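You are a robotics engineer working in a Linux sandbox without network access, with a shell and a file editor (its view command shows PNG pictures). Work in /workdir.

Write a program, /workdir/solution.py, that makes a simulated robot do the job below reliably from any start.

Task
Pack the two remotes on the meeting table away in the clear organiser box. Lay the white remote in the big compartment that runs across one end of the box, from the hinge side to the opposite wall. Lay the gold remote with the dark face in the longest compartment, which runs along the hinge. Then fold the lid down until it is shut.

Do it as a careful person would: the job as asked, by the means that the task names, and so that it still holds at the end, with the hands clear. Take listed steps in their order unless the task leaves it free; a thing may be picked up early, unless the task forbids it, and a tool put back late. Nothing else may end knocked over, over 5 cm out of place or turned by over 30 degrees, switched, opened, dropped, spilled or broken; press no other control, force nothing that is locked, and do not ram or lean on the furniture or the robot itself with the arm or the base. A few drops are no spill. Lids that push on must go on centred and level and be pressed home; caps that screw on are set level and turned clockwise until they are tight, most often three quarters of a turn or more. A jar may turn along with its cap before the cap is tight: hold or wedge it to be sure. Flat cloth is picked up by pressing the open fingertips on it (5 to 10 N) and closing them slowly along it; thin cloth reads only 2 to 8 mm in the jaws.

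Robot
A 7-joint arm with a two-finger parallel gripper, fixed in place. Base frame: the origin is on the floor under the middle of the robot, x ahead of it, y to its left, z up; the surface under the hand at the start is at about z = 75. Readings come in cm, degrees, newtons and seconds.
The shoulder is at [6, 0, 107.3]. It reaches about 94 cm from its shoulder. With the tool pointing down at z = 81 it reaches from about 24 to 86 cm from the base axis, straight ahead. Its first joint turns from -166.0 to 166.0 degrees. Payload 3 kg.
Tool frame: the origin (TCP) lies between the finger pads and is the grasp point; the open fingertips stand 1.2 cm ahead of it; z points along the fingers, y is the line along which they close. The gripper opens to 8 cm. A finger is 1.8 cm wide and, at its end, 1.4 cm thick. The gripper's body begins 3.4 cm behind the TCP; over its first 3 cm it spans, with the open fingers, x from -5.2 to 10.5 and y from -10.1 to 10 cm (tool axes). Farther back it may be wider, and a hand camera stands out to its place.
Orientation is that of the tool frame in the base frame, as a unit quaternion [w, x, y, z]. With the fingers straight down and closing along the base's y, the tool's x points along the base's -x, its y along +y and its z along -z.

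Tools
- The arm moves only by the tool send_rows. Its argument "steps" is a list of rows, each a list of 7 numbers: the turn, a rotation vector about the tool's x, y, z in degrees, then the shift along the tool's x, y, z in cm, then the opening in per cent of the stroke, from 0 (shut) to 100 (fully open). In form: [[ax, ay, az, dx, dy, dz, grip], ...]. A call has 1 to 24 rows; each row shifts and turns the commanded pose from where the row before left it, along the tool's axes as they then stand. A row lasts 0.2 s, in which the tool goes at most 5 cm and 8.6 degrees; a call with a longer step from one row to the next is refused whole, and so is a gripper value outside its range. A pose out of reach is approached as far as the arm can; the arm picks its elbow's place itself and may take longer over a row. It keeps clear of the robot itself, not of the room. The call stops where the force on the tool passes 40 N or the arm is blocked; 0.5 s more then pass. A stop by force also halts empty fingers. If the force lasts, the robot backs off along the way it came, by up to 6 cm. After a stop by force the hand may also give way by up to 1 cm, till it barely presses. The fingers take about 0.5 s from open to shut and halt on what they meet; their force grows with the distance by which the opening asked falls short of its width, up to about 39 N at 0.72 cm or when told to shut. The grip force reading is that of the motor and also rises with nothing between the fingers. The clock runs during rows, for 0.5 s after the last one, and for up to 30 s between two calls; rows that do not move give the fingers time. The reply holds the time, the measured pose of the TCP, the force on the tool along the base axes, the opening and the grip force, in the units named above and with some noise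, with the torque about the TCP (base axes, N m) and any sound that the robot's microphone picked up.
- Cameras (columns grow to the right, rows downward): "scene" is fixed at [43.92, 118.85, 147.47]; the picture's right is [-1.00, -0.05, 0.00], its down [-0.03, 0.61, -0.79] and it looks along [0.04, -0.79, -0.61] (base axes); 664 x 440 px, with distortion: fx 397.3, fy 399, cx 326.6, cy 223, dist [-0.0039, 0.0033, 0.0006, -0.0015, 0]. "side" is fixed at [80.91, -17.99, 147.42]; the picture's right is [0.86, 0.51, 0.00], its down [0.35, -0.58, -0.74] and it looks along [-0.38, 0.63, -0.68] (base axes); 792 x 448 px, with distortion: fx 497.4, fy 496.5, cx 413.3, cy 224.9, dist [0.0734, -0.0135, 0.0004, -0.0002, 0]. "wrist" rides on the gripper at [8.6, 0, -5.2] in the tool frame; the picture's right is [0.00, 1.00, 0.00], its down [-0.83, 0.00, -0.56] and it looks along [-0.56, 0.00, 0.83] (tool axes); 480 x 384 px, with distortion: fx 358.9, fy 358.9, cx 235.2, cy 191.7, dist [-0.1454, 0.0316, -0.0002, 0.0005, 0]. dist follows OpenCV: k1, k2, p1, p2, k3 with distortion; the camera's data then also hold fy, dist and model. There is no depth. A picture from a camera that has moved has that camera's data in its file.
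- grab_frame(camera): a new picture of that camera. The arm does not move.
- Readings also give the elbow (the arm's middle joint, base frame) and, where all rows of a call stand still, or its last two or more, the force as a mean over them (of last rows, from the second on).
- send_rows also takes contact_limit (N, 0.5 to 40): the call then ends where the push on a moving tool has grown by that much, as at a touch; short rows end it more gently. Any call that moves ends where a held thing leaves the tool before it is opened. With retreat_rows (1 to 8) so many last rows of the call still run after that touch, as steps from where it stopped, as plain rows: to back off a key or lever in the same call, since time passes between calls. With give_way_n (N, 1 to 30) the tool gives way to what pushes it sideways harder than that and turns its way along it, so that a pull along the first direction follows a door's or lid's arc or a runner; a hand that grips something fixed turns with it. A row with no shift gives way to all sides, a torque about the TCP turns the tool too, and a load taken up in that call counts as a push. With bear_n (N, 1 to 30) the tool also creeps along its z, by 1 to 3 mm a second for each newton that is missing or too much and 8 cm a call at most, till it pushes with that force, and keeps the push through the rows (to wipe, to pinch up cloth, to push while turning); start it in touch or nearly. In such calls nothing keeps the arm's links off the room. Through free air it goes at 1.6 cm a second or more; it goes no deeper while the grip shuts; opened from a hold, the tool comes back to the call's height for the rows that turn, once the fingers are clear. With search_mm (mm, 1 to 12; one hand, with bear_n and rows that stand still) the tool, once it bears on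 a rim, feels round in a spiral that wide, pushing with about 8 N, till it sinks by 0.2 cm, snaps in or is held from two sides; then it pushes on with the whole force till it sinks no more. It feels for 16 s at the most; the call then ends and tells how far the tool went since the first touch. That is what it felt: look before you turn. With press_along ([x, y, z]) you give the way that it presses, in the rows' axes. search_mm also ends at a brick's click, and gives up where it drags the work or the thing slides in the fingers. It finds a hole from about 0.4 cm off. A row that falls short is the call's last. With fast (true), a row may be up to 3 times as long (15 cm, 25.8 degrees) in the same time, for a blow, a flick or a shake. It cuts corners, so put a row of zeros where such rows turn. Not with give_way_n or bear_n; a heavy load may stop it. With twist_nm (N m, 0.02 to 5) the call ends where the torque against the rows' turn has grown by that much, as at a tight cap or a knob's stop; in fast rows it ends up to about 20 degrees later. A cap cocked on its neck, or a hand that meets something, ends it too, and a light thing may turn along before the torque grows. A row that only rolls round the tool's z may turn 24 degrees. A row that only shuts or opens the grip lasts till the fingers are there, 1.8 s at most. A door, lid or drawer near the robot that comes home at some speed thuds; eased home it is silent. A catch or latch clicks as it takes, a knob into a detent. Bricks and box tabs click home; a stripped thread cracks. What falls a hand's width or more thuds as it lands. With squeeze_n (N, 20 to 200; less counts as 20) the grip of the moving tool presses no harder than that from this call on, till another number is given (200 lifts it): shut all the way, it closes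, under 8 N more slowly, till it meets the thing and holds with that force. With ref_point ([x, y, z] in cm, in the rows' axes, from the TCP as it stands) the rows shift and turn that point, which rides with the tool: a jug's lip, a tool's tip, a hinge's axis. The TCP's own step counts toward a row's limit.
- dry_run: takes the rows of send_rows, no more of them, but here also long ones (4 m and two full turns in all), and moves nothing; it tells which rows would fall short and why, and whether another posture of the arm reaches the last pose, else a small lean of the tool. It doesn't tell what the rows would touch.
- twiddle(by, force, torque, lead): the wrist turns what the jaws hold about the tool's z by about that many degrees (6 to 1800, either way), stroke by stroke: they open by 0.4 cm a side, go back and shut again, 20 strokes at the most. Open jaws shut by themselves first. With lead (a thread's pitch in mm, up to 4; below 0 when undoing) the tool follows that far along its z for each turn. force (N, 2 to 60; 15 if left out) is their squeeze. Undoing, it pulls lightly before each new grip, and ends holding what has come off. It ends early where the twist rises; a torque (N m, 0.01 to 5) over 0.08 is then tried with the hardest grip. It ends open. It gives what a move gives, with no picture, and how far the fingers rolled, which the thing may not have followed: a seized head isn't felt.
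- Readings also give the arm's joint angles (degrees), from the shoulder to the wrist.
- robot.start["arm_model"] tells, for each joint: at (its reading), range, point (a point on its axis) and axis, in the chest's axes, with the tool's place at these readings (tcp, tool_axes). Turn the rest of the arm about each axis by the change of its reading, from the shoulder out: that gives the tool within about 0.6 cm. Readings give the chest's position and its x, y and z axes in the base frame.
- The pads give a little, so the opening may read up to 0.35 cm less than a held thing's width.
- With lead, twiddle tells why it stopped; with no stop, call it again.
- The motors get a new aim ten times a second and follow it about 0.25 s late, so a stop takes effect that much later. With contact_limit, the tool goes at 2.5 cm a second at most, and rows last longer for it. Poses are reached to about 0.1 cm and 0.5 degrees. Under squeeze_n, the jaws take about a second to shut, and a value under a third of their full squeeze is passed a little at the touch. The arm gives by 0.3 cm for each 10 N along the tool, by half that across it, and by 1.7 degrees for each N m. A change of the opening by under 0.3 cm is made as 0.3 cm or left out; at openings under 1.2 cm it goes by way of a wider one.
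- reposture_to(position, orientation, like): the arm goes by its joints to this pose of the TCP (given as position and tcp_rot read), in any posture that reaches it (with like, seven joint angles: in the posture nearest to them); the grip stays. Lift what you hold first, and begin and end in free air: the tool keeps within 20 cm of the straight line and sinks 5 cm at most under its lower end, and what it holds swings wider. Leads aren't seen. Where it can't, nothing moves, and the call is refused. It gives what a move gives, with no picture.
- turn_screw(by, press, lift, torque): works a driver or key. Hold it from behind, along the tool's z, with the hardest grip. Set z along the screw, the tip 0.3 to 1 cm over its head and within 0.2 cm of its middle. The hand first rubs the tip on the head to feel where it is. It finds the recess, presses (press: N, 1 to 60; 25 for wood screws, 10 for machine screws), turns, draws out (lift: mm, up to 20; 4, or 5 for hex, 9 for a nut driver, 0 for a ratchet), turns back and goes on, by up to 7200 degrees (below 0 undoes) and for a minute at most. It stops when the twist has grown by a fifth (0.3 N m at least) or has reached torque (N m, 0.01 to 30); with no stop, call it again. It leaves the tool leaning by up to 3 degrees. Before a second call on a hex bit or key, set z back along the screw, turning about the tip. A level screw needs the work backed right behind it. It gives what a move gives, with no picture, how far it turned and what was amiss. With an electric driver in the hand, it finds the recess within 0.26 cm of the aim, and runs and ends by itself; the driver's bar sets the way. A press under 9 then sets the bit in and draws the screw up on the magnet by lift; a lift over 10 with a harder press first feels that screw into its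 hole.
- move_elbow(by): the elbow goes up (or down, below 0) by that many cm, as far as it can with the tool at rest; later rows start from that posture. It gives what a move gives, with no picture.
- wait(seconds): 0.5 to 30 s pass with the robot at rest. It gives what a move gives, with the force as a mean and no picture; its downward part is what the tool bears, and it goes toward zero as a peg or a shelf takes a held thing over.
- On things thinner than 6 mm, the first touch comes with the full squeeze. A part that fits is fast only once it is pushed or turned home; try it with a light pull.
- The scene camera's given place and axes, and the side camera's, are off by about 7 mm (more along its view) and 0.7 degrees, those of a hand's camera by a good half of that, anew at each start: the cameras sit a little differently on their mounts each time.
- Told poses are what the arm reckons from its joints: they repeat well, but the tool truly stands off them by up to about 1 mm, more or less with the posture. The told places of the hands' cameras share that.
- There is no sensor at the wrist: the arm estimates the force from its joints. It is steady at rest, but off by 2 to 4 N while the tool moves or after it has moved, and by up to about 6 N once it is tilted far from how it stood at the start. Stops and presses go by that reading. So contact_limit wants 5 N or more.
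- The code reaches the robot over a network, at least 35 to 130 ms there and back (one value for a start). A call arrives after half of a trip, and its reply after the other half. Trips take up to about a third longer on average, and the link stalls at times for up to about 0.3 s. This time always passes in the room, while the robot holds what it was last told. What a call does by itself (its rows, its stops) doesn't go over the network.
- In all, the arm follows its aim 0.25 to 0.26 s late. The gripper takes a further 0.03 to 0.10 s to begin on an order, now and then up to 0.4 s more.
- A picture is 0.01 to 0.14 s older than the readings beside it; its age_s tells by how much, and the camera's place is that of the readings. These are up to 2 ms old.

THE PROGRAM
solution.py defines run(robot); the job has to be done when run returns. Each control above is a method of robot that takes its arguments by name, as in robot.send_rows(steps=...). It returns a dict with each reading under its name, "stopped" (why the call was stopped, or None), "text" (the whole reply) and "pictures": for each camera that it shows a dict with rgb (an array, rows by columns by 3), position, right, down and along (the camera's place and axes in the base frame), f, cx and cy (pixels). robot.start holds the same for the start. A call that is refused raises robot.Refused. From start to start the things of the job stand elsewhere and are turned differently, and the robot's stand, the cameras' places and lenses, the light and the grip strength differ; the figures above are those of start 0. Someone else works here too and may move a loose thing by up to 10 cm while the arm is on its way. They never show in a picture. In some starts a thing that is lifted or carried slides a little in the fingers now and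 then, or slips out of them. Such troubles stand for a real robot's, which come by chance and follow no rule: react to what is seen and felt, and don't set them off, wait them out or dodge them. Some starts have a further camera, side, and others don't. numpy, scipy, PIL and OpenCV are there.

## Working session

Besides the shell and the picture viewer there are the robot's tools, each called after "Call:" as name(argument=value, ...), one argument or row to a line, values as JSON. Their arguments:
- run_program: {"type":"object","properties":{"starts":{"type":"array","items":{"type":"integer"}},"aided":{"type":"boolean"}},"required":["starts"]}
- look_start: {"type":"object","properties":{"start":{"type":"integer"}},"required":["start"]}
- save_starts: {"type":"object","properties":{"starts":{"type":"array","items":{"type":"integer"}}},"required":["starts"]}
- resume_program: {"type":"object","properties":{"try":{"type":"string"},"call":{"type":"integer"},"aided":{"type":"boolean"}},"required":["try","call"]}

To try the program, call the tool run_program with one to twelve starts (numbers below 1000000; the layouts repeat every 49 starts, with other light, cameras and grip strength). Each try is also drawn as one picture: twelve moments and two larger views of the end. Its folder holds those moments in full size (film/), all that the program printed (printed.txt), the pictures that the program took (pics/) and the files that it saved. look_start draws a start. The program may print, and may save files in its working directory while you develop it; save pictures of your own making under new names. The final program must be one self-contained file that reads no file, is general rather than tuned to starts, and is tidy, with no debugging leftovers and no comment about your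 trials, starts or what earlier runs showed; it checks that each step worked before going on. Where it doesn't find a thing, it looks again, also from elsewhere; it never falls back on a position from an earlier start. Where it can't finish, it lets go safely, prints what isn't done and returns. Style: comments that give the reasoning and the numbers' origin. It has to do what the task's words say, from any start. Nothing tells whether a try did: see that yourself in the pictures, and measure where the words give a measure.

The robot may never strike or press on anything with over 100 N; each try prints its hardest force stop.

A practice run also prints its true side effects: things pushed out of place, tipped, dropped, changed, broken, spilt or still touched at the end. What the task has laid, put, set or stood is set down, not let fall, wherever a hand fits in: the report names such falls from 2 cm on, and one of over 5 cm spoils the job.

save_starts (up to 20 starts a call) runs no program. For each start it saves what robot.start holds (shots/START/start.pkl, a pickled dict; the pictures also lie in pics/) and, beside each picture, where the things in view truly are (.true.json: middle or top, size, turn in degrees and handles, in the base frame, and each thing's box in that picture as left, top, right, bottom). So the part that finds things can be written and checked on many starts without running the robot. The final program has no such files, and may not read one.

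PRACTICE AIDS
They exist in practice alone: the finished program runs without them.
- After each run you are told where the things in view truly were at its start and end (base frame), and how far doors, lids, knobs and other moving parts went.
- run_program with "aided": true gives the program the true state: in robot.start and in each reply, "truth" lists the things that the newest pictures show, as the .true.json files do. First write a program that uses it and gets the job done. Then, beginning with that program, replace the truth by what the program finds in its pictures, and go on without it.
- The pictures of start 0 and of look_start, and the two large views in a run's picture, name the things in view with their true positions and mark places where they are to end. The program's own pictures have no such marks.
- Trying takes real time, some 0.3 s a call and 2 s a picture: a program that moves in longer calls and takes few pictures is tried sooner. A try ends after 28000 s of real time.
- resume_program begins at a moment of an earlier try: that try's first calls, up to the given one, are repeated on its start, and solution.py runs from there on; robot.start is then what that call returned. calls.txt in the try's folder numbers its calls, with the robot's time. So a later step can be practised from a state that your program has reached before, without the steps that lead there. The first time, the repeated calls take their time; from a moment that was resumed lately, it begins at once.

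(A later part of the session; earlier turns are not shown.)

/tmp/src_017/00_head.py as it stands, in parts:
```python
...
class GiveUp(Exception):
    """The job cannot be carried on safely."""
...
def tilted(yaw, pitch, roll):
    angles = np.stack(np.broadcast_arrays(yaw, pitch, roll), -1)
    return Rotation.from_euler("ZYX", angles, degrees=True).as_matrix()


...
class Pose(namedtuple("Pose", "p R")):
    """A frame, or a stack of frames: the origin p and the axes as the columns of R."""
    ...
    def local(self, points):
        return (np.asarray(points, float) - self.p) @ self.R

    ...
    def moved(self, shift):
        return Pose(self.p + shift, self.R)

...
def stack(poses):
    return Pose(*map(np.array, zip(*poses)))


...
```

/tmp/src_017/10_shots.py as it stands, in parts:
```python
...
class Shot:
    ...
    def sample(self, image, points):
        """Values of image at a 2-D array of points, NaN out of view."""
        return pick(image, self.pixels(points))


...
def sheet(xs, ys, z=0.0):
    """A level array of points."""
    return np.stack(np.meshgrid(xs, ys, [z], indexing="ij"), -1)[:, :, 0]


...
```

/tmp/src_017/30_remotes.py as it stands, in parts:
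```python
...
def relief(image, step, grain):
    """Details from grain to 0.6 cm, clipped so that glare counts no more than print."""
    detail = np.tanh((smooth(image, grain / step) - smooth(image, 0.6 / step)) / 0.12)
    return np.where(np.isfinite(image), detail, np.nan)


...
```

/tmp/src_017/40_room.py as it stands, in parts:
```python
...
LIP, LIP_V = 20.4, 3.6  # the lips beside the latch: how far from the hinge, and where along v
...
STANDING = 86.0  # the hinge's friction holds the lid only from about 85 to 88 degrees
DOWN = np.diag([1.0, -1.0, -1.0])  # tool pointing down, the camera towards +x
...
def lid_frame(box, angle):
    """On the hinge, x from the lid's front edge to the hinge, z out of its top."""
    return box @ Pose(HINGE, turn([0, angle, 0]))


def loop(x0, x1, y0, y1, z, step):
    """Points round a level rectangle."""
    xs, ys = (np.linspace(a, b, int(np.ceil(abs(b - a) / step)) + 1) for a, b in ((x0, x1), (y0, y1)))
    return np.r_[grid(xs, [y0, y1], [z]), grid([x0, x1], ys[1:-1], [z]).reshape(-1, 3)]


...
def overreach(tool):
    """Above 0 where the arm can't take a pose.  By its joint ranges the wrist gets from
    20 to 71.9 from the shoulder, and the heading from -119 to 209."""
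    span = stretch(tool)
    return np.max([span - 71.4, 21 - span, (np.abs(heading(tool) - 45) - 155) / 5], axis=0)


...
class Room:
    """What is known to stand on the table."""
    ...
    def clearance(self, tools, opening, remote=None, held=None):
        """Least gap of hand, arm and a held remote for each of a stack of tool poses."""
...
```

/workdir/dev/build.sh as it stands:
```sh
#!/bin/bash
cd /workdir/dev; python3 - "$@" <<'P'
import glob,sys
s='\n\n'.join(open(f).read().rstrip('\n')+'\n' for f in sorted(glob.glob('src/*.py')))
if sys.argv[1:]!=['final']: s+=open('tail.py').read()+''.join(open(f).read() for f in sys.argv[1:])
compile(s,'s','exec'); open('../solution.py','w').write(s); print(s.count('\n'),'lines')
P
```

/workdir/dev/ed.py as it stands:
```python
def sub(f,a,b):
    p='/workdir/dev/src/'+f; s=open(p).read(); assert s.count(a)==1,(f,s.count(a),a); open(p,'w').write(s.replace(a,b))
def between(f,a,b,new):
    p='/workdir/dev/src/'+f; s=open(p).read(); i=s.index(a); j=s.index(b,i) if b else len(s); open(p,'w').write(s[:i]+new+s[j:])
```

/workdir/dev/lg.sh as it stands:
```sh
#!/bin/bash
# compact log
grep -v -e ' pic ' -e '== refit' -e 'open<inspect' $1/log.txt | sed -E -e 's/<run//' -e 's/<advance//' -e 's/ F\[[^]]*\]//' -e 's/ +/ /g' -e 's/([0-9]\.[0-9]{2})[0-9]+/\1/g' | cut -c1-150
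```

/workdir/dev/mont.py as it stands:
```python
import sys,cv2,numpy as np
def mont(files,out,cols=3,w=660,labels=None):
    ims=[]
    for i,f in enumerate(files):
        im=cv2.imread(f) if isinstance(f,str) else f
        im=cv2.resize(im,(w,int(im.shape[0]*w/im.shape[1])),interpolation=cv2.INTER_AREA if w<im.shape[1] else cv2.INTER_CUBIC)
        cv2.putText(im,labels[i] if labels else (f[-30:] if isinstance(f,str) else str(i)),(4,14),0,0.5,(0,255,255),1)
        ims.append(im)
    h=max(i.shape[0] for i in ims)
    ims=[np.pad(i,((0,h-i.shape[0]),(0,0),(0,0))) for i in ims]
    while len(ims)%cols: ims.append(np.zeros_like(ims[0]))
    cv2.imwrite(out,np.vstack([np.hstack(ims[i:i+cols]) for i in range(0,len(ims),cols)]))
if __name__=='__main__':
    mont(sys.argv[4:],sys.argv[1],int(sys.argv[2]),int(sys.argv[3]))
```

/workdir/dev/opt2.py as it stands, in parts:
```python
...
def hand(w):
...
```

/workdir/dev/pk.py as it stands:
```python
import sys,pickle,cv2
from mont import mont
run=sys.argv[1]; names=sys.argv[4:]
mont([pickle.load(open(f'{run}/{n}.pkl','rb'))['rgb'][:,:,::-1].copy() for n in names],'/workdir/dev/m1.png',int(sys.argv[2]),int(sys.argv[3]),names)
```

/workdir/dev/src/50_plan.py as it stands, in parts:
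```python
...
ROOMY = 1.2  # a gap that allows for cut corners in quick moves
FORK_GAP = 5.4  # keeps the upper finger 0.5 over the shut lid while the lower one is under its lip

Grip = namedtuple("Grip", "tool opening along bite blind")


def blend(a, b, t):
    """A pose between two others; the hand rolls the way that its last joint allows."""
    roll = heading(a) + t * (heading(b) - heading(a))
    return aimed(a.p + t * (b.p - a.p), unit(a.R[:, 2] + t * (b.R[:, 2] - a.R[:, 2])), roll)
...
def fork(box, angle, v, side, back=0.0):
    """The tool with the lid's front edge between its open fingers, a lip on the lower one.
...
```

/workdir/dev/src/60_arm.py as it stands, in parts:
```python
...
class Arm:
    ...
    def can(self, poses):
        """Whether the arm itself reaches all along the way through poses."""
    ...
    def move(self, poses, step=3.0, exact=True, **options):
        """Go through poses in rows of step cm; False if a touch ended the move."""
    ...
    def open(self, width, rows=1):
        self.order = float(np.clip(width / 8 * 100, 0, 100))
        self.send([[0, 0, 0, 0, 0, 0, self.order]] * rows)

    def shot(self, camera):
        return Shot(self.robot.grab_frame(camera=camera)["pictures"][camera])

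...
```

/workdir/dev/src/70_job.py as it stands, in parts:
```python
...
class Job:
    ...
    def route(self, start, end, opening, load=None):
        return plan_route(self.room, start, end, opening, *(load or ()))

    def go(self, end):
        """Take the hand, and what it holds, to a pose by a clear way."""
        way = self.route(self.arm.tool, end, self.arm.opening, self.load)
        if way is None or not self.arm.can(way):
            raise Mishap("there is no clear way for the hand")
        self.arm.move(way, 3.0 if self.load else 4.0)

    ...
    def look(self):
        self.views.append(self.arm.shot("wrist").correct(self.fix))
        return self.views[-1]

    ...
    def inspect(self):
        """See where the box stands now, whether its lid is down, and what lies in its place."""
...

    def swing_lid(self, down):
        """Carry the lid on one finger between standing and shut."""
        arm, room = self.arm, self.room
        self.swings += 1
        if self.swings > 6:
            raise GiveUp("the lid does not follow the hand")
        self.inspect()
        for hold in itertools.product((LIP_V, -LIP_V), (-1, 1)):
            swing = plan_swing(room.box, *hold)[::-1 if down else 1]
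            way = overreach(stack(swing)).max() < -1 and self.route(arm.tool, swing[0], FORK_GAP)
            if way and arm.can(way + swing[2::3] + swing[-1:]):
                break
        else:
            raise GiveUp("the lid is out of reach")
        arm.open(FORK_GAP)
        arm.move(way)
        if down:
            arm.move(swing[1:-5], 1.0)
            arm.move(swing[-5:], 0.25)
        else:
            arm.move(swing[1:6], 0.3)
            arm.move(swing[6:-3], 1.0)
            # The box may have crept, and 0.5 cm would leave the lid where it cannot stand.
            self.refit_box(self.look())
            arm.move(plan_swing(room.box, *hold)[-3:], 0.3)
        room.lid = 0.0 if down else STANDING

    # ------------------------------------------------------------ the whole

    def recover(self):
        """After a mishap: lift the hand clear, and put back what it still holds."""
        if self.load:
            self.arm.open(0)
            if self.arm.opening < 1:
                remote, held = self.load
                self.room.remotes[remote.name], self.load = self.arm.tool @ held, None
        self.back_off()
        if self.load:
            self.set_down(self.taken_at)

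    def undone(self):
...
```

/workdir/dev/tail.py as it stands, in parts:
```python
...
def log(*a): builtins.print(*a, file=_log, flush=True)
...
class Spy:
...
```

```bash
cd /workdir/runs; ../dev/lg.sh 019_start35 | tail -42; echo; ../dev/lg.sh 019_start46 | grep -e swing -e ' lid ' -e label | head -70
```

```text
 close look 0.90 0.11 0.52
#54 t92.5 take<pack n3 p[37.24, 29.37, 79.66] w6.7 q[32, 16, 9, 150, -10, 15, -40] 
#55 t94.5 feel<take<pack n7 p[37.33, 29.42, 76.64] w6.7 q[34, 22, 6, 148, -13, 11, -38] 
#56 t96.0 open<take<pack n1 p[37.35, 29.41, 76.63] w4.66 q[34, 22, 6, 148, -13, 10, -38] 
 lid 86.0 box [58.4 36. ] 0 | [-0.1 11.6 76.1] -180 0 | [-21. -12.5 75.9] -89 0
 grip -1.0 1.4 6.7 [ 5.7 0. -0.17] 
#58 t97.7 back_off<take<pack n5 p[37.29, 29.29, 83.02] w4.66 q[29, 10, 13, 151, -6, 20, -43] 
 lid 86.0 box [58.4 36. ] 0 | [-0.1 11.6 76.1] -180 0 | [-21. -12.6 82.3] -89 0
 in hand 0.99 [0. 0. 0.] [0. 0.02 0. ]
#61 t101.1 go<pack n11 p[61.39, 38.55, 89.57] w4.66 q[32, 30, -2, 122, -23, -12, -28] 
 lid 86.0 box [58.4 36. ] 0 | [-0.1 11.6 76.1] -180 0 | [ 3.3 -2.5 86.4] -105 39
 in hand 0.98 [ 0.01 -0. 0.02] [ 0. 0.13 -0. ]
#63 t104.6 feel<pack n14 p[61.83, 38.75, 83.13] w4.66 q[36, 40, -6, 118, -20, -18, -28] 
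 lid 86.0 box [58.4 36. ] 0 | [-0.1 11.6 76.1] -180 0 | [ 3.7 -2.2 80. ] -105 39
#64 t106.0 open<let_go<pack n3 p[61.84, 38.73, 83.13] w5.15 q[36, 40, -5, 118, -20, -18, -28] 
 lid 86.0 box [58.4 36. ] 0 | [-0.1 11.6 76.1] -180 0 | [ 4.1 -1.4 76.1] -92 0
#65 t107.6 back_off<let_go<pack n5 p[61.35, 38.76, 89.6] w5.15 q[33, 30, -2, 122, -22, -12, -28] 
#67 t110.8 go<inspect n12 p[47.55, 29.16, 106.98] w5.15 q[22, -7, 13, 127, 2, 60, -1] 
 met 0.68 [58.48 36.11 0. ] 0.13
 label 0.12 [ 1.39 -0. -0.57]
 in place white 0.90 [-0.11 11.75 77. ]
 in place gold 0.85 [ 4.18 -1.35 77. ]
#71 t115.4 go<inspect<swing_lid n1 p[47.7, 29.18, 107.01] w7.94 q[22, -7, 13, 126, 2, 60, -1] 
 met 0.69 [58.41 36.1 0. ] 0.14
 label 0.12 [ 1.22 -0. -0.38]
 in place white 0.90 [-0.1 11.74 77. ]
 in place gold 0.84 [ 4.19 -1.35 77. ]
#75 t120.2 open<swing_lid n1 p[47.7, 29.17, 107.01] w5.35 q[22, -7, 13, 126, 2, 60, -2] 
#76 t122.8 swing_lid n10 p[67.26, 39.79, 106.71] w5.35 q[23, 30, 15, 80, -15, 63, -49] 
#77 t127.8 swing_lid n22 p[60.57, 39.75, 99.41] w5.38 q[28, 20, 11, 109, -28, 37, -32] 
 lid 69.2 box [58.5 36.1] 0 | [-0.1 11.6 76.4] -180 1 | [ 4.1 -1.5 76.3] -92 1
#78 t132.8 swing_lid n22 p[51.27, 39.56, 87.02] w5.35 q[45, 22, -4, 124, -74, 21, 19] thud 
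 lid -0.0 box [60.8 36. ] 0 | [ 1.7 11.7 76.1] -180 0 | [ 7.1 -1.4 76.1] -90 0
#79 t134.2 swing_lid n4 p[50.45, 39.83, 83.68] w5.35 q[51, 27, -9, 123, -90, 23, 38] 
#80 t139.2 swing_lid n22 p[48.27, 39.56, 82.0] w5.35 q[54, 27, -9, 125, -97, 26, 48] 
#81 t140.8 swing_lid n5 p[47.35, 39.66, 82.81] w5.35 q[54, 26, -8, 126, -95, 26, 46] 
#82 t143.2 untwist<inspect n9 p[47.32, 39.65, 117.04] w5.35 q[53, -11, -2, 126, -46, 46, -12] 
#83 t145.1 reposture_to reposture<untwist<inspect n0 p[36.33, 29.05, 119.34] w5.35 q[44, -25, 0, 127, 0, 79, -45] 
#85 t147.4 go<inspect n8 p[47.63, 29.16, 107.0] w5.35 q[33, -6, 2, 126, 0, 60, 0] 
 met 0.24 [58.52 36.14 0. ] -0.02
 met 0.68 [60.71 36.14 0. ] 0.07
 label 0.65 [0.01 0. 0.08]

 lid 86.0 box [58.4 31. ] 0 | [16.4 10.5 75.9] -101 0 | [-22.7 -17.9 75.9] 125 0
 label 0.17 [-0.64 0. 4.11]
#21 t46.5 go<inspect<swing_lid n7 p[47.1, 24.95, 106.84] w8.01 q[42, -11, -11, 132, -3, 59, 2] 
 label 0.17 [-0.46 0. 3.76]
#25 t51.2 open<swing_lid n1 p[47.17, 25.01, 106.83] w5.41 q[42, -11, -11, 131, -3, 60, 2] 
#26 t54.0 swing_lid n11 p[67.4, 34.71, 106.87] w5.41 q[40, 24, -11, 89, 0, 59, -60] 
#27 t59.0 swing_lid n22 p[61.36, 34.82, 99.16] w5.41 q[46, 17, -14, 115, -13, 33, -46] 
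 lid 57.4 box [59. 31.] 0 | [15.8 10.5 75.9] -101 0 | [-23.2 -17.9 75.9] 125 0
#28 t63.9 swing_lid n22 p[51.59, 34.71, 88.12] w5.41 q[74, 22, -39, 132, -67, 8, 14] thud 
 lid -0.0 box [61.7 31.3] -5 | [12.5 11.4 75.9] -92 0 | [-24.4 -20.4 75.9] 130 0
#29 t65.6 swing_lid n5 p[50.57, 34.79, 83.74] w5.41 q[85, 35, -50, 127, -90, 2, 46] 
#30 t70.6 swing_lid n22 p[48.04, 34.67, 82.1] w5.41 q[88, 35, -49, 128, -104, 6, 64] 
#31 t71.9 swing_lid n4 p[47.41, 34.76, 82.81] w5.41 q[90, 33, -50, 130, -101, 6, 60] 
 label 0.70 [-0.07 0. 0.09]
 lid -0.0 box [61.7 31.3] -5 | [12.6 11.5 75.9] -92 0 | [-24.4 -20.4 75.9] 130 0
 lid -0.0 box [61.7 31.3] -5 | [18.8 1.6 75.9] -92 0 | [-24.4 -20.4 75.9] 130 0
 lid -0.0 box [61.7 31.3] -5 | [21.9 -3.6 75.9] -92 0 | [-24.4 -20.4 75.9] 130 0
 label 0.78 [-0.02 0. 0.05]
 lid -0.0 box [61.7 31.3] -5 | [22. -3.5 75.9] -92 0 | [-24.4 -20.4 75.9] 130 0
 lid -0.0 box [61.7 31.3] -5 | [22. -3.5 82.3] -92 0 | [-24.4 -20.4 75.9] 130 0
 lid -0.0 box [61.7 31.3] -5 | [ 5. 3.3 91.4] 3 43 | [-24.4 -20.4 75.9] 130 0
 lid -0.0 box [61.7 31.3] -5 | [-1.2 13.7 93.3] 131 26 | [-24.4 -20.4 75.9] 130 0
 lid -0.0 box [61.7 31.3] -5 | [-5.8 24.3 80.1] -180 1 | [-24.4 -20.4 75.9] 130 0
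 lid -0.0 box [61.7 31.3] -5 | [-5.8 24.1 76. ] -180 1 | [-24.4 -20.4 75.9] 130 0
 lid -0.0 box [61.7 31.3] -5 | [-5.8 24.1 75.9] -180 0 | [-24.4 -20.4 75.9] 130 0
 label 0.78 [-0.02 -0. 0.06]
#96 t200.3 go<inspect<swing_lid n7 p[50.38, 25.56, 107.0] w8.01 q[13, -6, 16, 125, 2, 60, -2] 
 label 0.79 [-0. -0. 0.06]
#100 t202.5 open<swing_lid n1 p[50.38, 25.6, 106.98] w5.41 q[13, -6, 16, 125, 2, 61, -1] 
#101 t206.1 swing_lid n15 p[51.18, 36.1, 82.83] w5.41 q[31, 26, 11, 126, -99, 33, 44] 
#102 t211.0 swing_lid n22 p[54.11, 35.71, 83.67] w5.41 q[28, 27, 10, 122, -95, 30, 38] 
 lid 3.1 box [62. 31.2] -5 | [-6. 24.2 75.9] -180 0 | [-24.6 -20.3 75.9] 130 0
#103 t216.0 swing_lid n22 p[61.56, 35.19, 96.78] w5.41 q[12, 20, 23, 114, -41, 35, -21] 
 lid 45.2 box [63. 31.] -6 | [-7.5 24.1 75.9] -179 0 | [-25.3 -20.7 75.9] 131 0
#104 t219.8 swing_lid n16 p[71.41, 34.24, 101.16] w5.41 q[8, 34, 26, 84, -26, 56, -43] 
 lid 73.2 box [64. 31.3] -8 | [-9.3 23.5 75.9] -177 0 | [-25.5 -21.9 75.9] 133 0
#106 t225.2 swing_lid n22 p[71.65, 34.25, 103.08] w5.41 q[8, 35, 27, 81, -24, 61, -45] thud 
 lid -0.0 box [64.2 31.3] -8 | [-9.4 23.4 75.9] -177 0 | [-25.7 -22. 75.9] 133 0
#107 t228.2 swing_lid n12 p[70.89, 34.27, 106.72] w5.41 q[8, 32, 28, 79, -22, 65, -45] 
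 label 0.75 [-0.06 -0. 0.08]
#118 t250.5 go<inspect<swing_lid n7 p[52.75, 25.72, 107.06] w8.01 q[0, -3, 29, 122, 2, 61, -1] 
 label 0.71 [-0.07 -0. 0.08]
#122 t252.7 open<swing_lid n1 p[52.74, 25.77, 107.04] w5.41 q[0, -3, 29, 121, 1, 61, -1] 
#123 t256.3 swing_lid n15 p[53.74, 36.52, 82.88] w5.41 q[22, 30, 19, 122, -97, 37, 40] 
#124 t261.2 swing_lid n22 p[56.77, 36.0, 83.37] w5.41 q[20, 31, 19, 118, -94, 34, 35] 
 lid 2.4 box [64.4 31.3] -8 | [-9.7 23.4 75.9] -177 0 | [-25.9 -22. 75.9] 133 0
#125 t262.0 swing_lid n1 p[56.85, 36.1, 83.73] w5.42 q[20, 31, 19, 118, -93, 35, 34] 
 lid 3.2 box [64.5 31.3] -8 | [-9.8 23.4 75.9] -177 0 | [-26. -22. 75.9] 133 0
#126 t267.0 swing_lid n22 p[64.71, 35.09, 97.17] w5.41 q[4, 26, 32, 106, -44, 41, -20] 
 lid 46.9 box [65.5 30.9] -9 | [-11.2 23.4 75.9] -176 0 | [-26.7 -22.3 75.9] 134 0
#127 t270.6 swing_lid n15 p[74.09, 33.71, 101.22] w5.41 q[4, 41, 33, 76, -33, 62, -39] 
 lid 73.5 box [66.4 30.9] -10 | [-12.5 23.1 75.9] -175 0 | [-27.2 -22.9 75.9] 135 0
#129 t276.1 swing_lid n22 p[74.02, 33.83, 103.25] w5.41 q[4, 41, 34, 73, -30, 66, -41] thud 
 lid -0.0 box [66.7 31. ] -10 | [-12.7 22.9 75.9] -175 0 | [-27.4 -23. 75.9] 135 0
#130 t278.9 swing_lid n11 p[73.5, 33.81, 106.79] w5.41 q[5, 39, 35, 71, -29, 69, -42] 
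 label 0.85 [-0.03 -0. 0.09]
#141 t300.7 go<inspect<swing_lid n7 p[54.99, 25.88, 106.92] w8.01 q[-10, 1, 38, 118, -1, 61, 1] 
 label 0.73 [-0.1 -0. 0.11]
#145 t303.0 open<swing_lid n1 p[54.98, 25.86, 106.92] w5.41 q[-10, 2, 38, 117, -1, 61, 1] 
#146 t306.6 swing_lid n15 p[56.5, 36.78, 82.86] w5.41 q[18, 33, 22, 117, -96, 40, 38] 
#147 t311.6 swing_lid n22 p[59.35, 36.24, 83.46] w5.42 q[16, 35, 22, 114, -92, 37, 31] 
 lid 2.5 box [66.8 31. ] -10 | [-12.9 22.9 75.9] -175 0 | [-27.5 -23. 75.9] 135 0
#148 t312.4 swing_lid n1 p[59.47, 36.07, 83.67] w5.41 q[16, 34, 22, 114, -92, 37, 32] 
 lid 3.0 box [67. 30.9] -10 | [-13. 23. 75.9] -175 0 | [-27.7 -23. 75.9] 135 0
#149 t317.4 swing_lid n22 p[66.79, 34.96, 96.74] w5.41 q[2, 30, 34, 102, -49, 44, -16] 
 lid 45.0 box [67.9 30.7] -11 | [-14.4 22.8 75.9] -174 0 | [-28.3 -23.4 75.9] 136 0
#150 t321.2 swing_lid n16 p[76.49, 33.09, 101.33] w5.41 q[3, 47, 37, 68, -38, 66, -38] 
 lid 74.7 box [68.4 30.8] -12 | [-15.3 22.3 75.9] -173 0 | [-28.3 -24.1 75.9] 137 0
#152 t326.8 swing_lid n22 p[76.62, 33.15, 102.91] w5.41 q[4, 48, 38, 63, -35, 71, -40] thud 
 lid -0.0 box [68.5 30.9] -12 | [-15.4 22.2 75.9] -173 0 | [-28.4 -24.3 75.9] 137 0
```

```bash
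cd /workdir/dev; grep -n "met\|#10[0-7] " ../runs/019_start46/log.txt | sed -n 1,40p | cut -c1-140 | tail -22; cat x2.py | head -40; ls ../runs/019_start46/ | head -80 | tr '\n' ' '; python3 pk.py ../runs/019_start46 2 480 p105_wrist p128_wrist
```

```text
136:   met 0.0 [68.   48.87  0.  ] -6.235423657555675
138:#106 t225.2  swing_lid<advance n22 p[71.65, 34.25, 103.08] F[-0.1, -0.4, 0.2] w5.41 q[8, 35, 27, 81, -24, 61, -45]  thud 
140:#107 t228.2  swing_lid<advance n12 p[70.89, 34.27, 106.72] F[0.8, -0.6, 0.1] w5.41 q[8, 32, 28, 79, -22, 65, -45]   
144:   met 0.2604166666666667 [61.68 31.76  0.  ] -7.547432698260318
145:   met 0.7760416666666666 [64.2  31.44  0.  ] -7.562835431667728
156:   met 0.7447916666666666 [64.22 31.45  0.  ] -7.5564017098989416
170:   met 0.14583333333333334 [64.78 31.51  0.  ] -9.648862891118274
171:   met 0.09895833333333333 [68.63 46.06  0.  ] -7.786768310717402
179:   met 0.2604166666666667 [64.29 31.62  0.  ] -9.998421997916935
180:   met 0.78125 [66.62 31.22  0.  ] -9.934707583401163
191:   met 0.7760416666666666 [66.65 31.25  0.  ] -9.914963315490501
205:   met 0.11979166666666667 [65.95 31.59  0.  ] -11.570267871368436
206:   met 0.14583333333333334 [72.25 45.43  0.  ] -11.498658019483742
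214:   met 0.7916666666666666 [68.53 31.1   0.  ] -11.811606119181954
227:   met 0.8020833333333334 [68.55 31.15  0.  ] -11.806604914436182
240:   met 0.6145833333333334 [69.55 30.86  0.  ] -10.252760324525582
247:   met 0.8020833333333334 [69.49 30.9   0.  ] -10.265064966067944
258:   met 0.8333333333333334 [69.46 30.91  0.  ] -10.259733215306852
270:   met 0.515625 [71.27 30.44  0.  ] -7.900455546231865
279:   met 0.953125 [71.24 30.44  0.  ] -7.89145948959182
316:   met 0.7916666666666666 [71.25 30.46  0.  ] -7.820257181014914
352:   met 0.7395833333333334 [71.17 30.47  0.  ] -7.839186306589192

def fork(box, angle, v, side, depth=1.2, back=0.0):
    R = box.R @ tilted(0, -np.interp(angle, [0, STANDING], [42, 10]), 0) @ tilted(90 * side, 0, 0) @ DOWN
    edge = lid_frame(box, angle)([-20.4, v, -0.1])
    return Pose(edge + (FORK_GAP / 2 - back) * side * R[:, 1] + (depth - 1.2) * R[:, 2], R)

def run(robot):
    robot = Spy(robot); job = Job(robot); arm = job.arm
    box = robot.box(); job.room = Room(box, 0)
    T = robot.T[NAMES[0]]; pose = level(*T['centre'][:2], FACE, T['yaw'] + 90)
    arm.open(0)
    spot = pose([6.0, 0, 0])
    z = unit(-UP + np.tan(np.radians(10)) * unit((spot - SHOULDER) * [1, 1, 0]))
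    tool = aimed(spot, z, 135)
    tips = tool(finger_points(0)); tool = tool.moved(UP * (FACE - tips[:, 2].min()))
    log('gap', job.room.clearance(stack([tool]), 0), overreach(tool))
    job.go(tool.moved(3 * UP)); job.look()
    arm.feel([tool.moved(-0.8 * UP)], 0.3); log(tool.p)
    shift = box.R @ [6, -22, 0]
    for k in range(4):
        d = arm.tool.R.T @ shift / 4
        arm.send([[0] * 7] * 2 + [[0, 0, 0, *map(float, d / 10), 0]] * 10, bear_n=8, press_along=[float(a) for a in arm.tool.R.T @ -UP])
        log(robot.last['text'][:400])
    job.look()
    arm.move([arm.tool.moved(10 * UP)])
    arm.open(FORK_GAP)
    box = job.room.box = robot.box()
    v, side = -3.6, -1
    under = fork(box, -2.5, v, side)
    job.go(under.moved(box.R @ [-3, 0, 1]))
    arm.move([under.moved(box.R @ [-1.5, 0, 0]), under], 0.4); job.look()
    for a0, a1 in ((-2.5, 1), (1, 6), (6, 15), (15, 30), (30, 50), (50, 70)):
        arm.move([fork(box, a, v, side) for a in np.linspace(a0, a1, 4)[1:]], 0.7)
    shot = job.look(); log(fit_box([shot], box, job.fix))
    box = robot.box()
    for a in (78, 83, 85, 86.2):
        arm.move([fork(box, a, v, side)], 0.3)
    t = fork(box, 86.2, v, side, back=1.3); arm.move([t], 0.3); job.look()
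    arm.move([t.moved(-6 * t.R[:, 2])], 1); job.room.lid = 86
    job.go(job.box_view(box)); job.look()
calls.txt film film.png log.txt p002_scene.pkl p003_side.pkl p005_wrist.pkl p007_wrist.pkl p010_wrist.pkl p014_wrist.pkl p015_scene.pkl p016_side.pkl p019_wrist.pkl p023_wrist.pkl p037_wrist.pkl p038_scene.pkl p039_side.pkl p042_wrist.pkl p049_wrist.pkl p060_wrist.pkl p061_scene.pkl p062_side.pkl p065_wrist.pkl p072_wrist.pkl p076_wrist.pkl p089_wrist.pkl p090_scene.pkl p091_side.pkl p094_wrist.pkl p098_wrist.pkl p105_wrist.pkl p111_wrist.pkl p112_scene.pkl p113_side.pkl p116_wrist.pkl p120_wrist.pkl p128_wrist.pkl p134_wrist.pkl p135_scene.pkl p136_side.pkl p139_wrist.pkl p143_wrist.pkl p151_wrist.pkl p157_wrist.pkl p158_scene.pkl p159_side.pkl p162_wrist.pkl p168_wrist.pkl p176_wrist.pkl p182_wrist.pkl p183_scene.pkl p184_side.pkl p187_wrist.pkl p191_wrist.pkl p198_wrist.pkl p204_wrist.pkl p205_scene.pkl p206_side.pkl p209_wrist.pkl p215_wrist.pkl p219_wrist.pkl p221_wrist.pkl p224_wrist.pkl p232_wrist.pkl p233_scene.pkl p234_side.pkl p237_wrist.pkl p243_wrist.pkl p247_wrist.pkl p249_wrist.pkl p252_wrist.pkl p259_wrist.pkl pics printed.txt solution.py 
```

View /workdir/dev/m1.png

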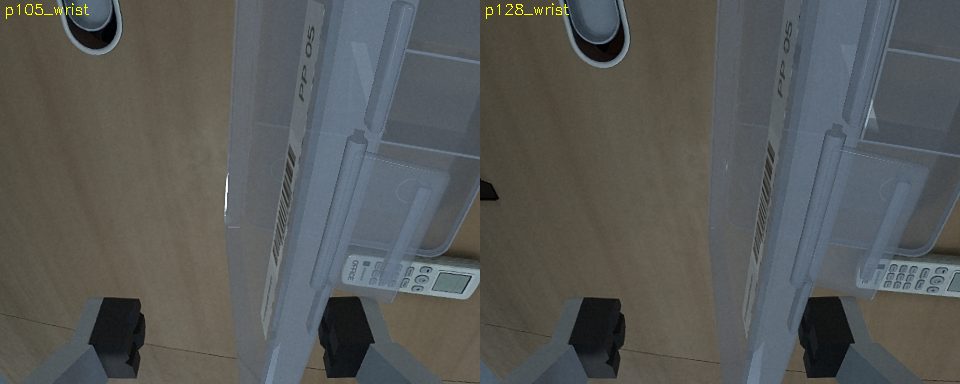

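```bash
cd /workdir/dev; sed -n '96,102p' ../runs/019_start46/calls.txt; cat > x3.py <<'P'

def fk(box, angle, v, side, gap, deep=0.0, back=0.0, lean=None):
    lean = np.interp(angle, [0, STANDING], [42, 10]) if lean is None else lean
    R = box.R @ tilted(0, -lean, 0) @ tilted(90 * side, 0, 0) @ DOWN
    return Pose(lid_frame(box, angle)([-LIP, v, -0.1]) + (gap / 2 - back) * side * R[:, 1] + deep * R[:, 2], R)

def run(robot):
    robot = Spy(robot); job = Job(robot); arm = job.arm
    job.look()
    box = robot.box(); job.room = Room(box, 0)
    def st(tag):
        b = robot.box(); log('ST', tag, robot.T['organiser lid']['now'], box.local(b.p)[:2], round(b.yaw - box.yaw, 1), robot.T.get('organiser box', {}).get('tilt'))
    arm.open(5.4); v, side = 3.6, -1
    a0 = fk(box, -2, v, side, 5.4)
    job.go(a0.moved(box.R @ [-3, 0, 1.5])); arm.move([a0.moved(box.R @ [-1.5, 0, 0]), a0], 0.4); st('under')
    for a in (0, 2, 5, 10, 15, 22, 30, 45):
        arm.move([fk(box, a, v, side, 5.4)], 0.7); st(a)
        if a in (5, 45): robot.wait(seconds=8); st('wait')
    job.look()
    for a in (55, 65, 75):
        arm.move([fk(box, a, v, side, 5.4)], 0.7); st(a)
    robot.wait(seconds=8); st('wait')
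    for a in (65, 55, 45, 30, 15, 5):
        arm.move([fk(box, a, v, side, 5.4)], 0.7); st(a)
P
./build.sh x3.py
```

```text
96 200.3 s send_rows
97 201.1 s send_rows
98 201.1 s grab_frame
99 201.5 s dry_run
100 202.5 s send_rows
101 206.1 s send_rows
102 211.0 s send_rows
1442 lines
```

Call:
resume_program(
  try="019_start46",
  call=98,
  aided=true,
)

```text
start 46: the program ran to its end; ended at 260 s after 26 calls; force stops 0; side effects: none; picture: runs/020_start46/film.png
truly, at the start (base frame, cm): white office remote middle [74.8, 41.5, 75.9], turned 169.0 degrees; organiser's left compartment top [58.7, 42.7, 75.2], turned -90.0 degrees; gold remote middle [35.7, 13.1, 75.9], turned 35.0 degrees; organiser's long back compartment top [63.2, 25.8, 75.2], turned -90.0 degrees; organiser lid middle [69.1, 31.0, 90.4], turned to 86.0 degrees (shut 0.0, open 191.0)
truly, at the end (base frame, cm): white office remote middle [58.1, 55.8, 75.9], turned 85.0 degrees; organiser's left compartment top [64.3, 42.7, 75.2], turned -96.0 degrees; gold remote middle [35.7, 13.1, 75.9], turned 35.0 degrees; organiser's long back compartment top [67.0, 25.4, 75.2], turned -96.0 degrees; organiser lid middle [63.1, 31.0, 81.3], turned to -0.0 degrees (shut 0.0, open 191.0); organiser latch middle [52.4, 32.1, 80.0], turned to 25.9 degrees (shut 0.0, open 80.0); organiser box middle [62.8, 31.1, 77.7], turned -96.0 degrees; minus key middle [56.8, 54.4, 76.9], slid to -0.0 (shut 0.0, open 0.1); swing key middle [59.8, 54.3, 76.9], slid to -0.0 (shut 0.0, open 0.1); mode key middle [58.5, 54.8, 76.9], slid to -0.0 (shut 0.0, open 0.1); eco key middle [60.9, 54.2, 76.9], slid to -0.0 (shut 0.0, open 0.1); timer key middle [61.9, 54.2, 76.9], slid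 to -0.0 (shut 0.0, open 0.1); power key middle [56.9, 55.9, 76.9], slid to -0.0 (shut 0.0, open 0.1); sleep key middle [59.9, 55.6, 76.9], slid to -0.0 (shut 0.0, open 0.1); quiet key middle [61.0, 55.5, 76.9], slid to -0.0 (shut 0.0, open 0.1); clean key middle [62.0, 55.4, 76.9], slid to -0.0 (shut 0.0, open 0.1)
truly, parts that move: organiser lid turns from 0 (shut) to 191 (open) degrees: 86 at the start, -0 to 86 on the way, -0 at the end; organiser latch turns from 0 (shut) to 80 (open) degrees: 26 at the start, 25.9 to 26 on the way, 25.9 at the end; power key slides from 0 (shut) to 1 (open) mm: -0 at the start, -0 to -0 on the way, -0 at the end; fan key slides from 0 (shut) to 1 (open) mm: -0 at the start, -0 to -0 on the way, -0 at the end; plus key slides from 0 (shut) to 1 (open) mm: -0 at the start, -0 to -0 on the way, -0 at the end; minus key slides from 0 (shut) to 1 (open) mm: -0 at the start, -0 to -0 on the way, -0 at the end; lock key slides from 0 (shut) to 1 (open) mm: -0 at the start, -0 to -0 on the way, -0 at the end; mode key slides from 0 (shut) to 1 (open) mm: -0 at the start, -0 to -0 on the way, -0 at the end
```

```bash
cd /workdir/runs; grep -e '^ST' -e thud 020_start46/log.txt | cut -c1-140
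```

```text
ST under -0.0 [0.1  0.01] 0.0 0
ST 0 -0.0 [0.17 0.01] 0.0 0
ST 2 0.7 [0.23 0.02] 0.0 0
ST 5 3.2 [0.33 0.09] -1.0 0
ST wait 3.2 [0.33 0.09] -1.0 0
ST 10 7.6 [0.54 0.04] -1.0 0
ST 15 12.0 [ 0.84 -0.03] -1.0 0
ST 22 18.8 [ 0.98 -0.06] -1.0 0
#13 t224.8   n4 p[57.02, 35.3, 91.75] F[1.5, 1.2, -0.2] w5.41 q[19, 20, 17, 122, -62, 27, 2]  thud 
ST 30 -0.0 [ 1.08 -0.08] -1.0 0
ST 45 -0.0 [ 1.08 -0.08] -1.0 0
ST wait -0.0 [ 1.08 -0.08] -1.0 0
ST 55 -0.0 [ 1.08 -0.08] -1.0 0
ST 65 -0.0 [ 1.08 -0.08] -1.0 0
ST 75 -0.0 [ 1.08 -0.08] -1.0 0
ST wait -0.0 [ 1.08 -0.08] -1.0 0
ST 65 -0.0 [ 1.08 -0.08] -1.0 0
ST 55 -0.0 [ 1.08 -0.08] -1.0 0
ST 45 -0.0 [ 1.08 -0.08] -1.0 0
ST 30 -0.0 [ 1.08 -0.08] -1.0 0
ST 15 -0.0 [ 1.08 -0.08] -1.0 0
ST 5 -0.0 [ 1.08 -0.08] -1.0 0
```

```bash
cd /workdir/dev; cat > x3.py <<'P'

LEAN = 55; GAP = 5.0
def fk(box, angle, v, side, back=0.0):
    lean = min(LEAN, 96 - angle); deep = np.interp(angle, [3, 12], [0.65 / np.sin(np.radians(LEAN)) - 1.3, 1.2])
    R = box.R @ tilted(0, -lean, 0) @ tilted(90 * side, 0, 0) @ DOWN
    return Pose(lid_frame(box, angle)([-LIP, v, -0.1]) + (GAP / 2 - back) * side * R[:, 1] + deep * R[:, 2], R)

def run(robot):
    robot = Spy(robot); job = Job(robot); arm = job.arm
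    job.look()
    box = robot.box(); job.room = Room(box, 0)
    def st(tag):
        b = robot.box(); log('ST', tag, robot.T['organiser lid']['now'], box.local(b.p)[:2], round(b.yaw - box.yaw, 1), robot.T.get('organiser box', {}).get('tilt'), np.round(robot.last['joint angles']), robot.last.get('heard'))
    arm.open(GAP); v, side = 3.6, -1
    a0 = fk(box, -2, v, side); log('ST gap', job.room.clearance(stack([a0.moved(box.R @ [-3, 0, 0])]), GAP))
    job.go(a0.moved(box.R @ [-3, 0, 1.5])); arm.move([a0.moved(box.R @ [-1.5, 0, 0]), a0], 0.4); st('under')
    for a in (0, 3, 6, 12, 22, 32, 41):
        arm.move([fk(box, a, v, side)], 0.7); st(a)
    job.look()
    for a in (55, 65, 75, 82):
        arm.move([fk(box, a, v, side)], 0.7); st(a)
    job.look()
    for a in (65, 55, 41, 32, 22, 12, 6, 3, -2):
        arm.move([fk(box, a, v, side)], 0.7); st(a)
P
./build.sh x3.py
```

```text
1442 lines
```

Call:
resume_program(
  try="019_start46",
  call=98,
  aided=true,
)

```text
start 46: the program ran to its end; ended at 239 s after 27 calls; force stops 0; side effects: organiser was pushed out of place; picture: runs/021_start46/film.png
truly, at the start (base frame, cm): white office remote middle [74.8, 41.5, 75.9], turned 169.0 degrees; organiser's left compartment top [58.7, 42.7, 75.2], turned -90.0 degrees; gold remote middle [35.7, 13.1, 75.9], turned 35.0 degrees; organiser's long back compartment top [63.2, 25.8, 75.2], turned -90.0 degrees; organiser lid middle [69.1, 31.0, 90.4], turned to 86.0 degrees (shut 0.0, open 191.0)
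truly, at the end (base frame, cm): white office remote middle [58.1, 55.8, 75.9], turned 85.0 degrees; organiser's left compartment top [70.9, 42.2, 75.2], turned -103.0 degrees; gold remote middle [35.7, 13.1, 75.9], turned 35.0 degrees; organiser's long back compartment top [71.3, 24.7, 75.2], turned -103.0 degrees; organiser lid middle [68.1, 30.8, 81.3], turned to -0.0 degrees (shut 0.0, open 191.0); organiser latch middle [57.7, 33.3, 80.0], turned to 25.9 degrees (shut 0.0, open 80.0); organiser box middle [67.9, 30.8, 77.7], turned -103.0 degrees; minus key middle [56.8, 54.4, 76.9], slid to -0.0 (shut 0.0, open 0.1); mode key middle [58.5, 54.8, 76.9], slid to -0.0 (shut 0.0, open 0.1); eco key middle [60.9, 54.2, 76.9], slid to -0.0 (shut 0.0, open 0.1); timer key middle [61.9, 54.2, 76.9], slid to -0.0 (shut 0.0, open 0.1); power key middle [56.9, 55.9, 76.9], slid to -0.0 (shut 0.0, open 0.1); sleep key middle [59.9, 55.6, 76.9], slid to -0.0 (shut 0.0, open 0.1); quiet key middle [61.0, 55.5, 76.9], slid to -0.0 (shut 0.0, open 0.1); clean key middle [62.0, 55.4, 76.9], slid to -0.0 (shut 0.0, open 0.1); fan key middle [58.6, 56.6, 76.9], slid to -0.0 (shut 0.0, open 0.1)
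truly, parts that move: organiser lid turns from 0 (shut) to 191 (open) degrees: 86 at the start, -0 to 86 on the way, -0 at the end; organiser latch turns from 0 (shut) to 80 (open) degrees: 26 at the start, 25.9 to 26 on the way, 25.9 at the end; minus key slides from 0 (shut) to 1 (open) mm: -0 at the start, -0 to -0 on the way, -0 at the end; swing key slides from 0 (shut) to 1 (open) mm: -0 at the start, -0 to -0 on the way, -0 at the end; mode key slides from 0 (shut) to 1 (open) mm: -0 at the start, -0 to -0 on the way, -0 at the end; eco key slides from 0 (shut) to 1 (open) mm: -0 at the start, -0 to -0 on the way, -0 at the end; timer key slides from 0 (shut) to 1 (open) mm: -0 at the start, -0 to -0 on the way, -0 at the end; power key slides from 0 (shut) to 1 (open) mm: -0 at the start, -0 to -0 on the way, -0 at the end
```

```bash
cd /workdir/runs; grep -e '^ST' $(ls -d 0* | tail -1)/log.txt | cut -c1-140
```

```text
ST gap [1.06]
ST under -0.0 [0. 0.] 0.0 0 [  28.   30.   16.  125. -113.   47.   57.] None
ST 0 -0.0 [0. 0.] 0.0 0 [  28.   29.   16.  126. -113.   46.   56.] None
ST 3 2.1 [0.07 0.01] 0.0 0 [  28.   28.   16.  126. -112.   46.   55.] None
ST 6 4.2 [0.64 0.01] -1.0 0 [  28.   27.   16.  126. -112.   46.   54.] None
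ST 12 8.6 [ 1.7  -0.17] -2.0 0 [  27.   26.   16.  125. -111.   44.   52.] None
ST 22 18.1 [ 1.9  -0.15] -2.0 0 [  26.   22.   16.  125. -107.   42.   47.] None
ST 32 27.7 [ 2.24 -0.25] -2.0 0 [  24.   20.   15.  124. -104.   39.   42.] None
ST 41 36.6 [ 2.44 -0.11] -3.0 0 [  23.   18.   15.  122. -101.   37.   37.] None
ST 55 47.8 [ 3.04 -0.12] -3.0 0 [ 16.  20.  18. 115. -72.  30.   5.] None
ST 65 54.9 [ 3.69 -0.17] -4.0 0 [ 10.  23.  23. 108. -51.  34. -16.] None
ST 75 61.1 [ 4.84 -0.02] -6.0 0 [  6.  30.  28.  96. -37.  45. -33.] None
ST 82 63.8 [6.09 0.12] -8.0 0 [  6.  36.  30.  85. -31.  54. -40.] None
ST 65 -0.0 [6.16 0.12] -8.0 0 [ 11.  23.  22. 108. -51.  34. -16.] thud
ST 55 -0.0 [6.16 0.12] -8.0 0 [ 18.  20.  16. 115. -71.  30.   6.] None
ST 41 -0.0 [6.16 0.12] -8.0 0 [  25.   18.   13.  122. -100.   36.   37.] None
ST 32 -0.0 [6.16 0.12] -8.0 0 [  26.   19.   13.  124. -104.   39.   42.] None
ST 22 -0.0 [6.16 0.12] -8.0 0 [  27.   22.   14.  125. -107.   41.   48.] None
ST 12 -0.0 [6.16 0.12] -8.0 0 [  28.   26.   14.  125. -110.   43.   52.] None
ST 6 -0.0 [6.16 0.12] -8.0 0 [  29.   27.   14.  126. -111.   45.   54.] None
ST 3 -0.0 [6.16 0.12] -8.0 0 [  30.   28.   14.  126. -112.   46.   56.] None
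ST -2 -0.0 [6.16 0.12] -8.0 0 [  30.   30.   14.  125. -114.   46.   57.] None
```

```bash
cd /workdir/dev; python3 - <<'P'
from ed import *
between('50_plan.py','def fork',None,'''def fork(box, angle, hold, deep=0.0, back=0.0):
    """The tool with the lid's front edge between its open fingers and a lip on the lower one.

    The lip lies 0.65 from the fingertip, all that the box's wall allows when the lid is shut.
    deep goes further in along the fingers; back takes the lower finger away from the lip.
    """
    R = box.R @ tilted(0, -min(hold.lean, 96 - angle), 0) @ tilted(90 * hold.side, 0, 0) @ DOWN
    lip = lid_frame(box, angle)([-LIP, hold.v, 0.15])
    return Pose(lip + R @ [0, (FORK_GAP / 2 - back) * hold.side, deep - 0.55], R)


def plan_swing(box, hold, down):
    """The way from above the standing lid to before the shut one, or from there nearly up.

    The lip clings to the pad and the box slides very easily, so the finger keeps to the
    lip's circle.  It changes its depth only near the top, where the lid weighs next to nothing.
    """
    angles = np.r_[-3, 0, 2, 5, np.linspace(8, STANDING if down else 82, 14)]
    # Going down, the upper finger must be deep enough to tip the lid by its top face.
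    depths = np.interp(angles, *(([2, 8, 50, 73], [0, 0.6, 0.6, 1.6]) if down else ([72, 82], [0, 0.8])))
    arc = [fork(box, angle, hold, deep) for angle, deep in zip(angles, depths)]
    way = [arc[0].moved(box.R @ [-3, 0, 1.5]), arc[0].moved(box.R @ [-1.5, 0, 0]), *arc]
    if down:
        return [fork(box, STANDING, hold, deep, back=1.6) for deep in (-5, depths[-1])] + way[::-1]
    return way
''')
sub('50_plan.py','''FORK_GAP = 5.4  # keeps the upper finger 0.5 over the shut lid while the lower one is under its lip
''','''FORK_GAP = 5.2  # keeps the upper finger 0.5 over the shut lid while the lower one is under its lip
''')
sub('50_plan.py','''"tool opening along bite blind")
''','''"tool opening along bite blind")
# How the hand takes the lid: the greatest lean, the lip's v, and the camera's side.  The more
# the finger leans the less the lip slides off it, but beyond 55 the housing meets the table.
Hold = namedtuple("Hold", "lean v side")
HOLDS = [Hold(*hold) for hold in itertools.product((54, 48, 42), (LIP_V, -LIP_V), (-1, 1))]
''')
J='70_job.py'
between(J,'    def swing_lid','    # ------------------------------------------------------------ the whole','''    def swing_lid(self, down):
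        """Carry the lid on one finger between standing and shut."""
        arm, room = self.arm, self.room
        self.swings += 1
        if self.swings > 6:
            raise GiveUp("the lid does not follow the hand")
        self.inspect()
        for hold in HOLDS:
            swing = plan_swing(room.box, hold, down)
            way = overreach(stack(swing)).max() < -1 and self.route(arm.tool, swing[0], FORK_GAP)
            if way and arm.can(way + swing[1::2] + swing[-1:]):
                break
        else:
            raise GiveUp("the lid is out of reach")
        log('   hold', hold)
        arm.open(FORK_GAP)
        arm.move(way)
        if down:
            arm.move(swing[1:3], 1.5)
            arm.move(swing[3:-5], 0.8)
            arm.move(swing[-5:], 0.3)
        else:
            arm.move(swing[1:6], 0.3)
            arm.move(swing[6:], 0.8)
            self.balance_lid(hold)
        room.lid = 0.0 if down else STANDING

    def balance_lid(self, hold):
        """Ease the lid up in steps, each time drawing the finger back to see whether it stays.

        It stands only within 3 degrees, which is less than the box may have crept.
        """
        arm, box = self.arm, self.room.box
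        for angle in np.arange(83, 96, 1.2):
            arm.move([fork(box, angle, hold, 0.8)], 0.2)
            before = self.look()
            arm.move([fork(box, angle, hold, 0.8, back=0.7)], 0.3)
            arm.wait(1.0)
            if lid_stayed(before, self.look(), lid_frame(box, angle)):
                angle += 0.9  # on from the edge of that range to its middle
                arm.move([fork(box, angle, hold, 0.8)], 0.1)
                break
        arm.move([fork(box, angle, hold, deep, back=1.6) for deep in (0.8, -5)], 0.5)

''')
sub('60_arm.py','''    def shot(self''','''    def wait(self, seconds):
        self.reading = self.robot.wait(seconds=seconds)

    def shot(self''')
sub('40_room.py','''def loop(''','''def lid_stayed(before, after, lid):
    """Whether the lid's front wall stood still between two hand-camera pictures, or followed the hand."""
    wall = lid(np.roll(sheet(np.arange(-8, 8, 0.04), np.arange(-0.6, 2, 0.04), -19.9), 1, axis=-1))
    first = relief(before.sample(before.light, wall), 0.04, 0.04)

    def likeness(points):
        return np.nanmean(first * relief(after.sample(after.light, points), 0.04, 0.04))

    still, along = likeness(wall), likeness(after.eye(before.eye.local(wall)))
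    log('   stayed', still, along, np.nanmean(first ** 2))
    return still > along


def loop(''')
P
cat > x3.py <<'P'

def run(robot):
    robot = Spy(robot); job = Job(robot); arm = job.arm
    job.look()
    job.room = Room(robot.box(), 0); job.fix = np.array(FIX)
    for down in (False, True, False, True):
        job.swing_lid(down)
P
grep '== survey' ../runs/019_start46/log.txt
```

```text
== survey box [58.44 31.19] 0.26 fix [ 0.09  0.06 -0.2  -0.23  0.43 -0.29] 18.8s 
```

```bash
cd /workdir/dev; sed -i 's/FIX/[0.09,0.06,-0.2,-0.23,0.43,-0.29]/' x3.py; ./build.sh x3.py
```

```text
1471 lines
```

Call:
resume_program(
  try="019_start46",
  call=98,
  aided=true,
)

```text
start 46: the program ran to its end; ended at 415 s after 161 calls; force stops 0; side effects: organiser was pushed out of place; picture: runs/022_start46/film.png
truly, at the start (base frame, cm): white office remote middle [74.8, 41.5, 75.9], turned 169.0 degrees; organiser's left compartment top [58.7, 42.7, 75.2], turned -90.0 degrees; gold remote middle [35.7, 13.1, 75.9], turned 35.0 degrees; organiser's long back compartment top [63.2, 25.8, 75.2], turned -90.0 degrees; organiser lid middle [69.1, 31.0, 90.4], turned to 86.0 degrees (shut 0.0, open 191.0)
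truly, at the end (base frame, cm): white office remote middle [58.1, 55.8, 75.9], turned 85.0 degrees; organiser's left compartment top [66.2, 43.3, 75.2], turned -98.0 degrees; gold remote middle [35.7, 13.1, 75.9], turned 35.0 degrees; organiser's long back compartment top [68.2, 25.9, 75.2], turned -98.0 degrees; organiser lid middle [64.5, 31.7, 81.3], turned to -0.0 degrees (shut 0.0, open 191.0); organiser latch middle [53.9, 33.2, 80.0], turned to 25.6 degrees (shut 0.0, open 80.0); organiser box middle [64.3, 31.7, 77.7], turned -98.0 degrees; minus key middle [56.8, 54.4, 76.9], slid to -0.0 (shut 0.0, open 0.1); swing key middle [59.8, 54.3, 76.9], slid to -0.0 (shut 0.0, open 0.1); mode key middle [58.5, 54.8, 76.9], slid to -0.0 (shut 0.0, open 0.1); eco key middle [60.9, 54.2, 76.9], slid to -0.0 (shut 0.0, open 0.1); power key middle [56.9, 55.9, 76.9], slid to -0.0 (shut 0.0, open 0.1); sleep key middle [59.9, 55.6, 76.9], slid to -0.0 (shut 0.0, open 0.1); quiet key middle [61.0, 55.5, 76.9], slid to -0.0 (shut 0.0, open 0.1); fan key middle [58.6, 56.6, 76.9], slid to -0.0 (shut 0.0, open 0.1); clean key middle [62.0, 55.4, 76.9], slid to -0.0 (shut 0.0, open 0.1)
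truly, parts that move: organiser lid turns from 0 (shut) to 191 (open) degrees: 86 at the start, -0 to 88 on the way, -0 at the end; organiser latch turns from 0 (shut) to 80 (open) degrees: 26 at the start, 25.6 to 26 on the way, 25.6 at the end; minus key slides from 0 (shut) to 1 (open) mm: -0 at the start, -0 to -0 on the way, -0 at the end; swing key slides from 0 (shut) to 1 (open) mm: -0 at the start, -0 to -0 on the way, -0 at the end; mode key slides from 0 (shut) to 1 (open) mm: -0 at the start, -0 to -0 on the way, -0 at the end; eco key slides from 0 (shut) to 1 (open) mm: -0 at the start, -0 to -0 on the way, -0 at the end; timer key slides from 0 (shut) to 1 (open) mm: -0 at the start, -0 to -0 on the way, -0 at the end; power key slides from 0 (shut) to 1 (open) mm: -0 at the start, -0 to -0 on the way, -0 at the end
```

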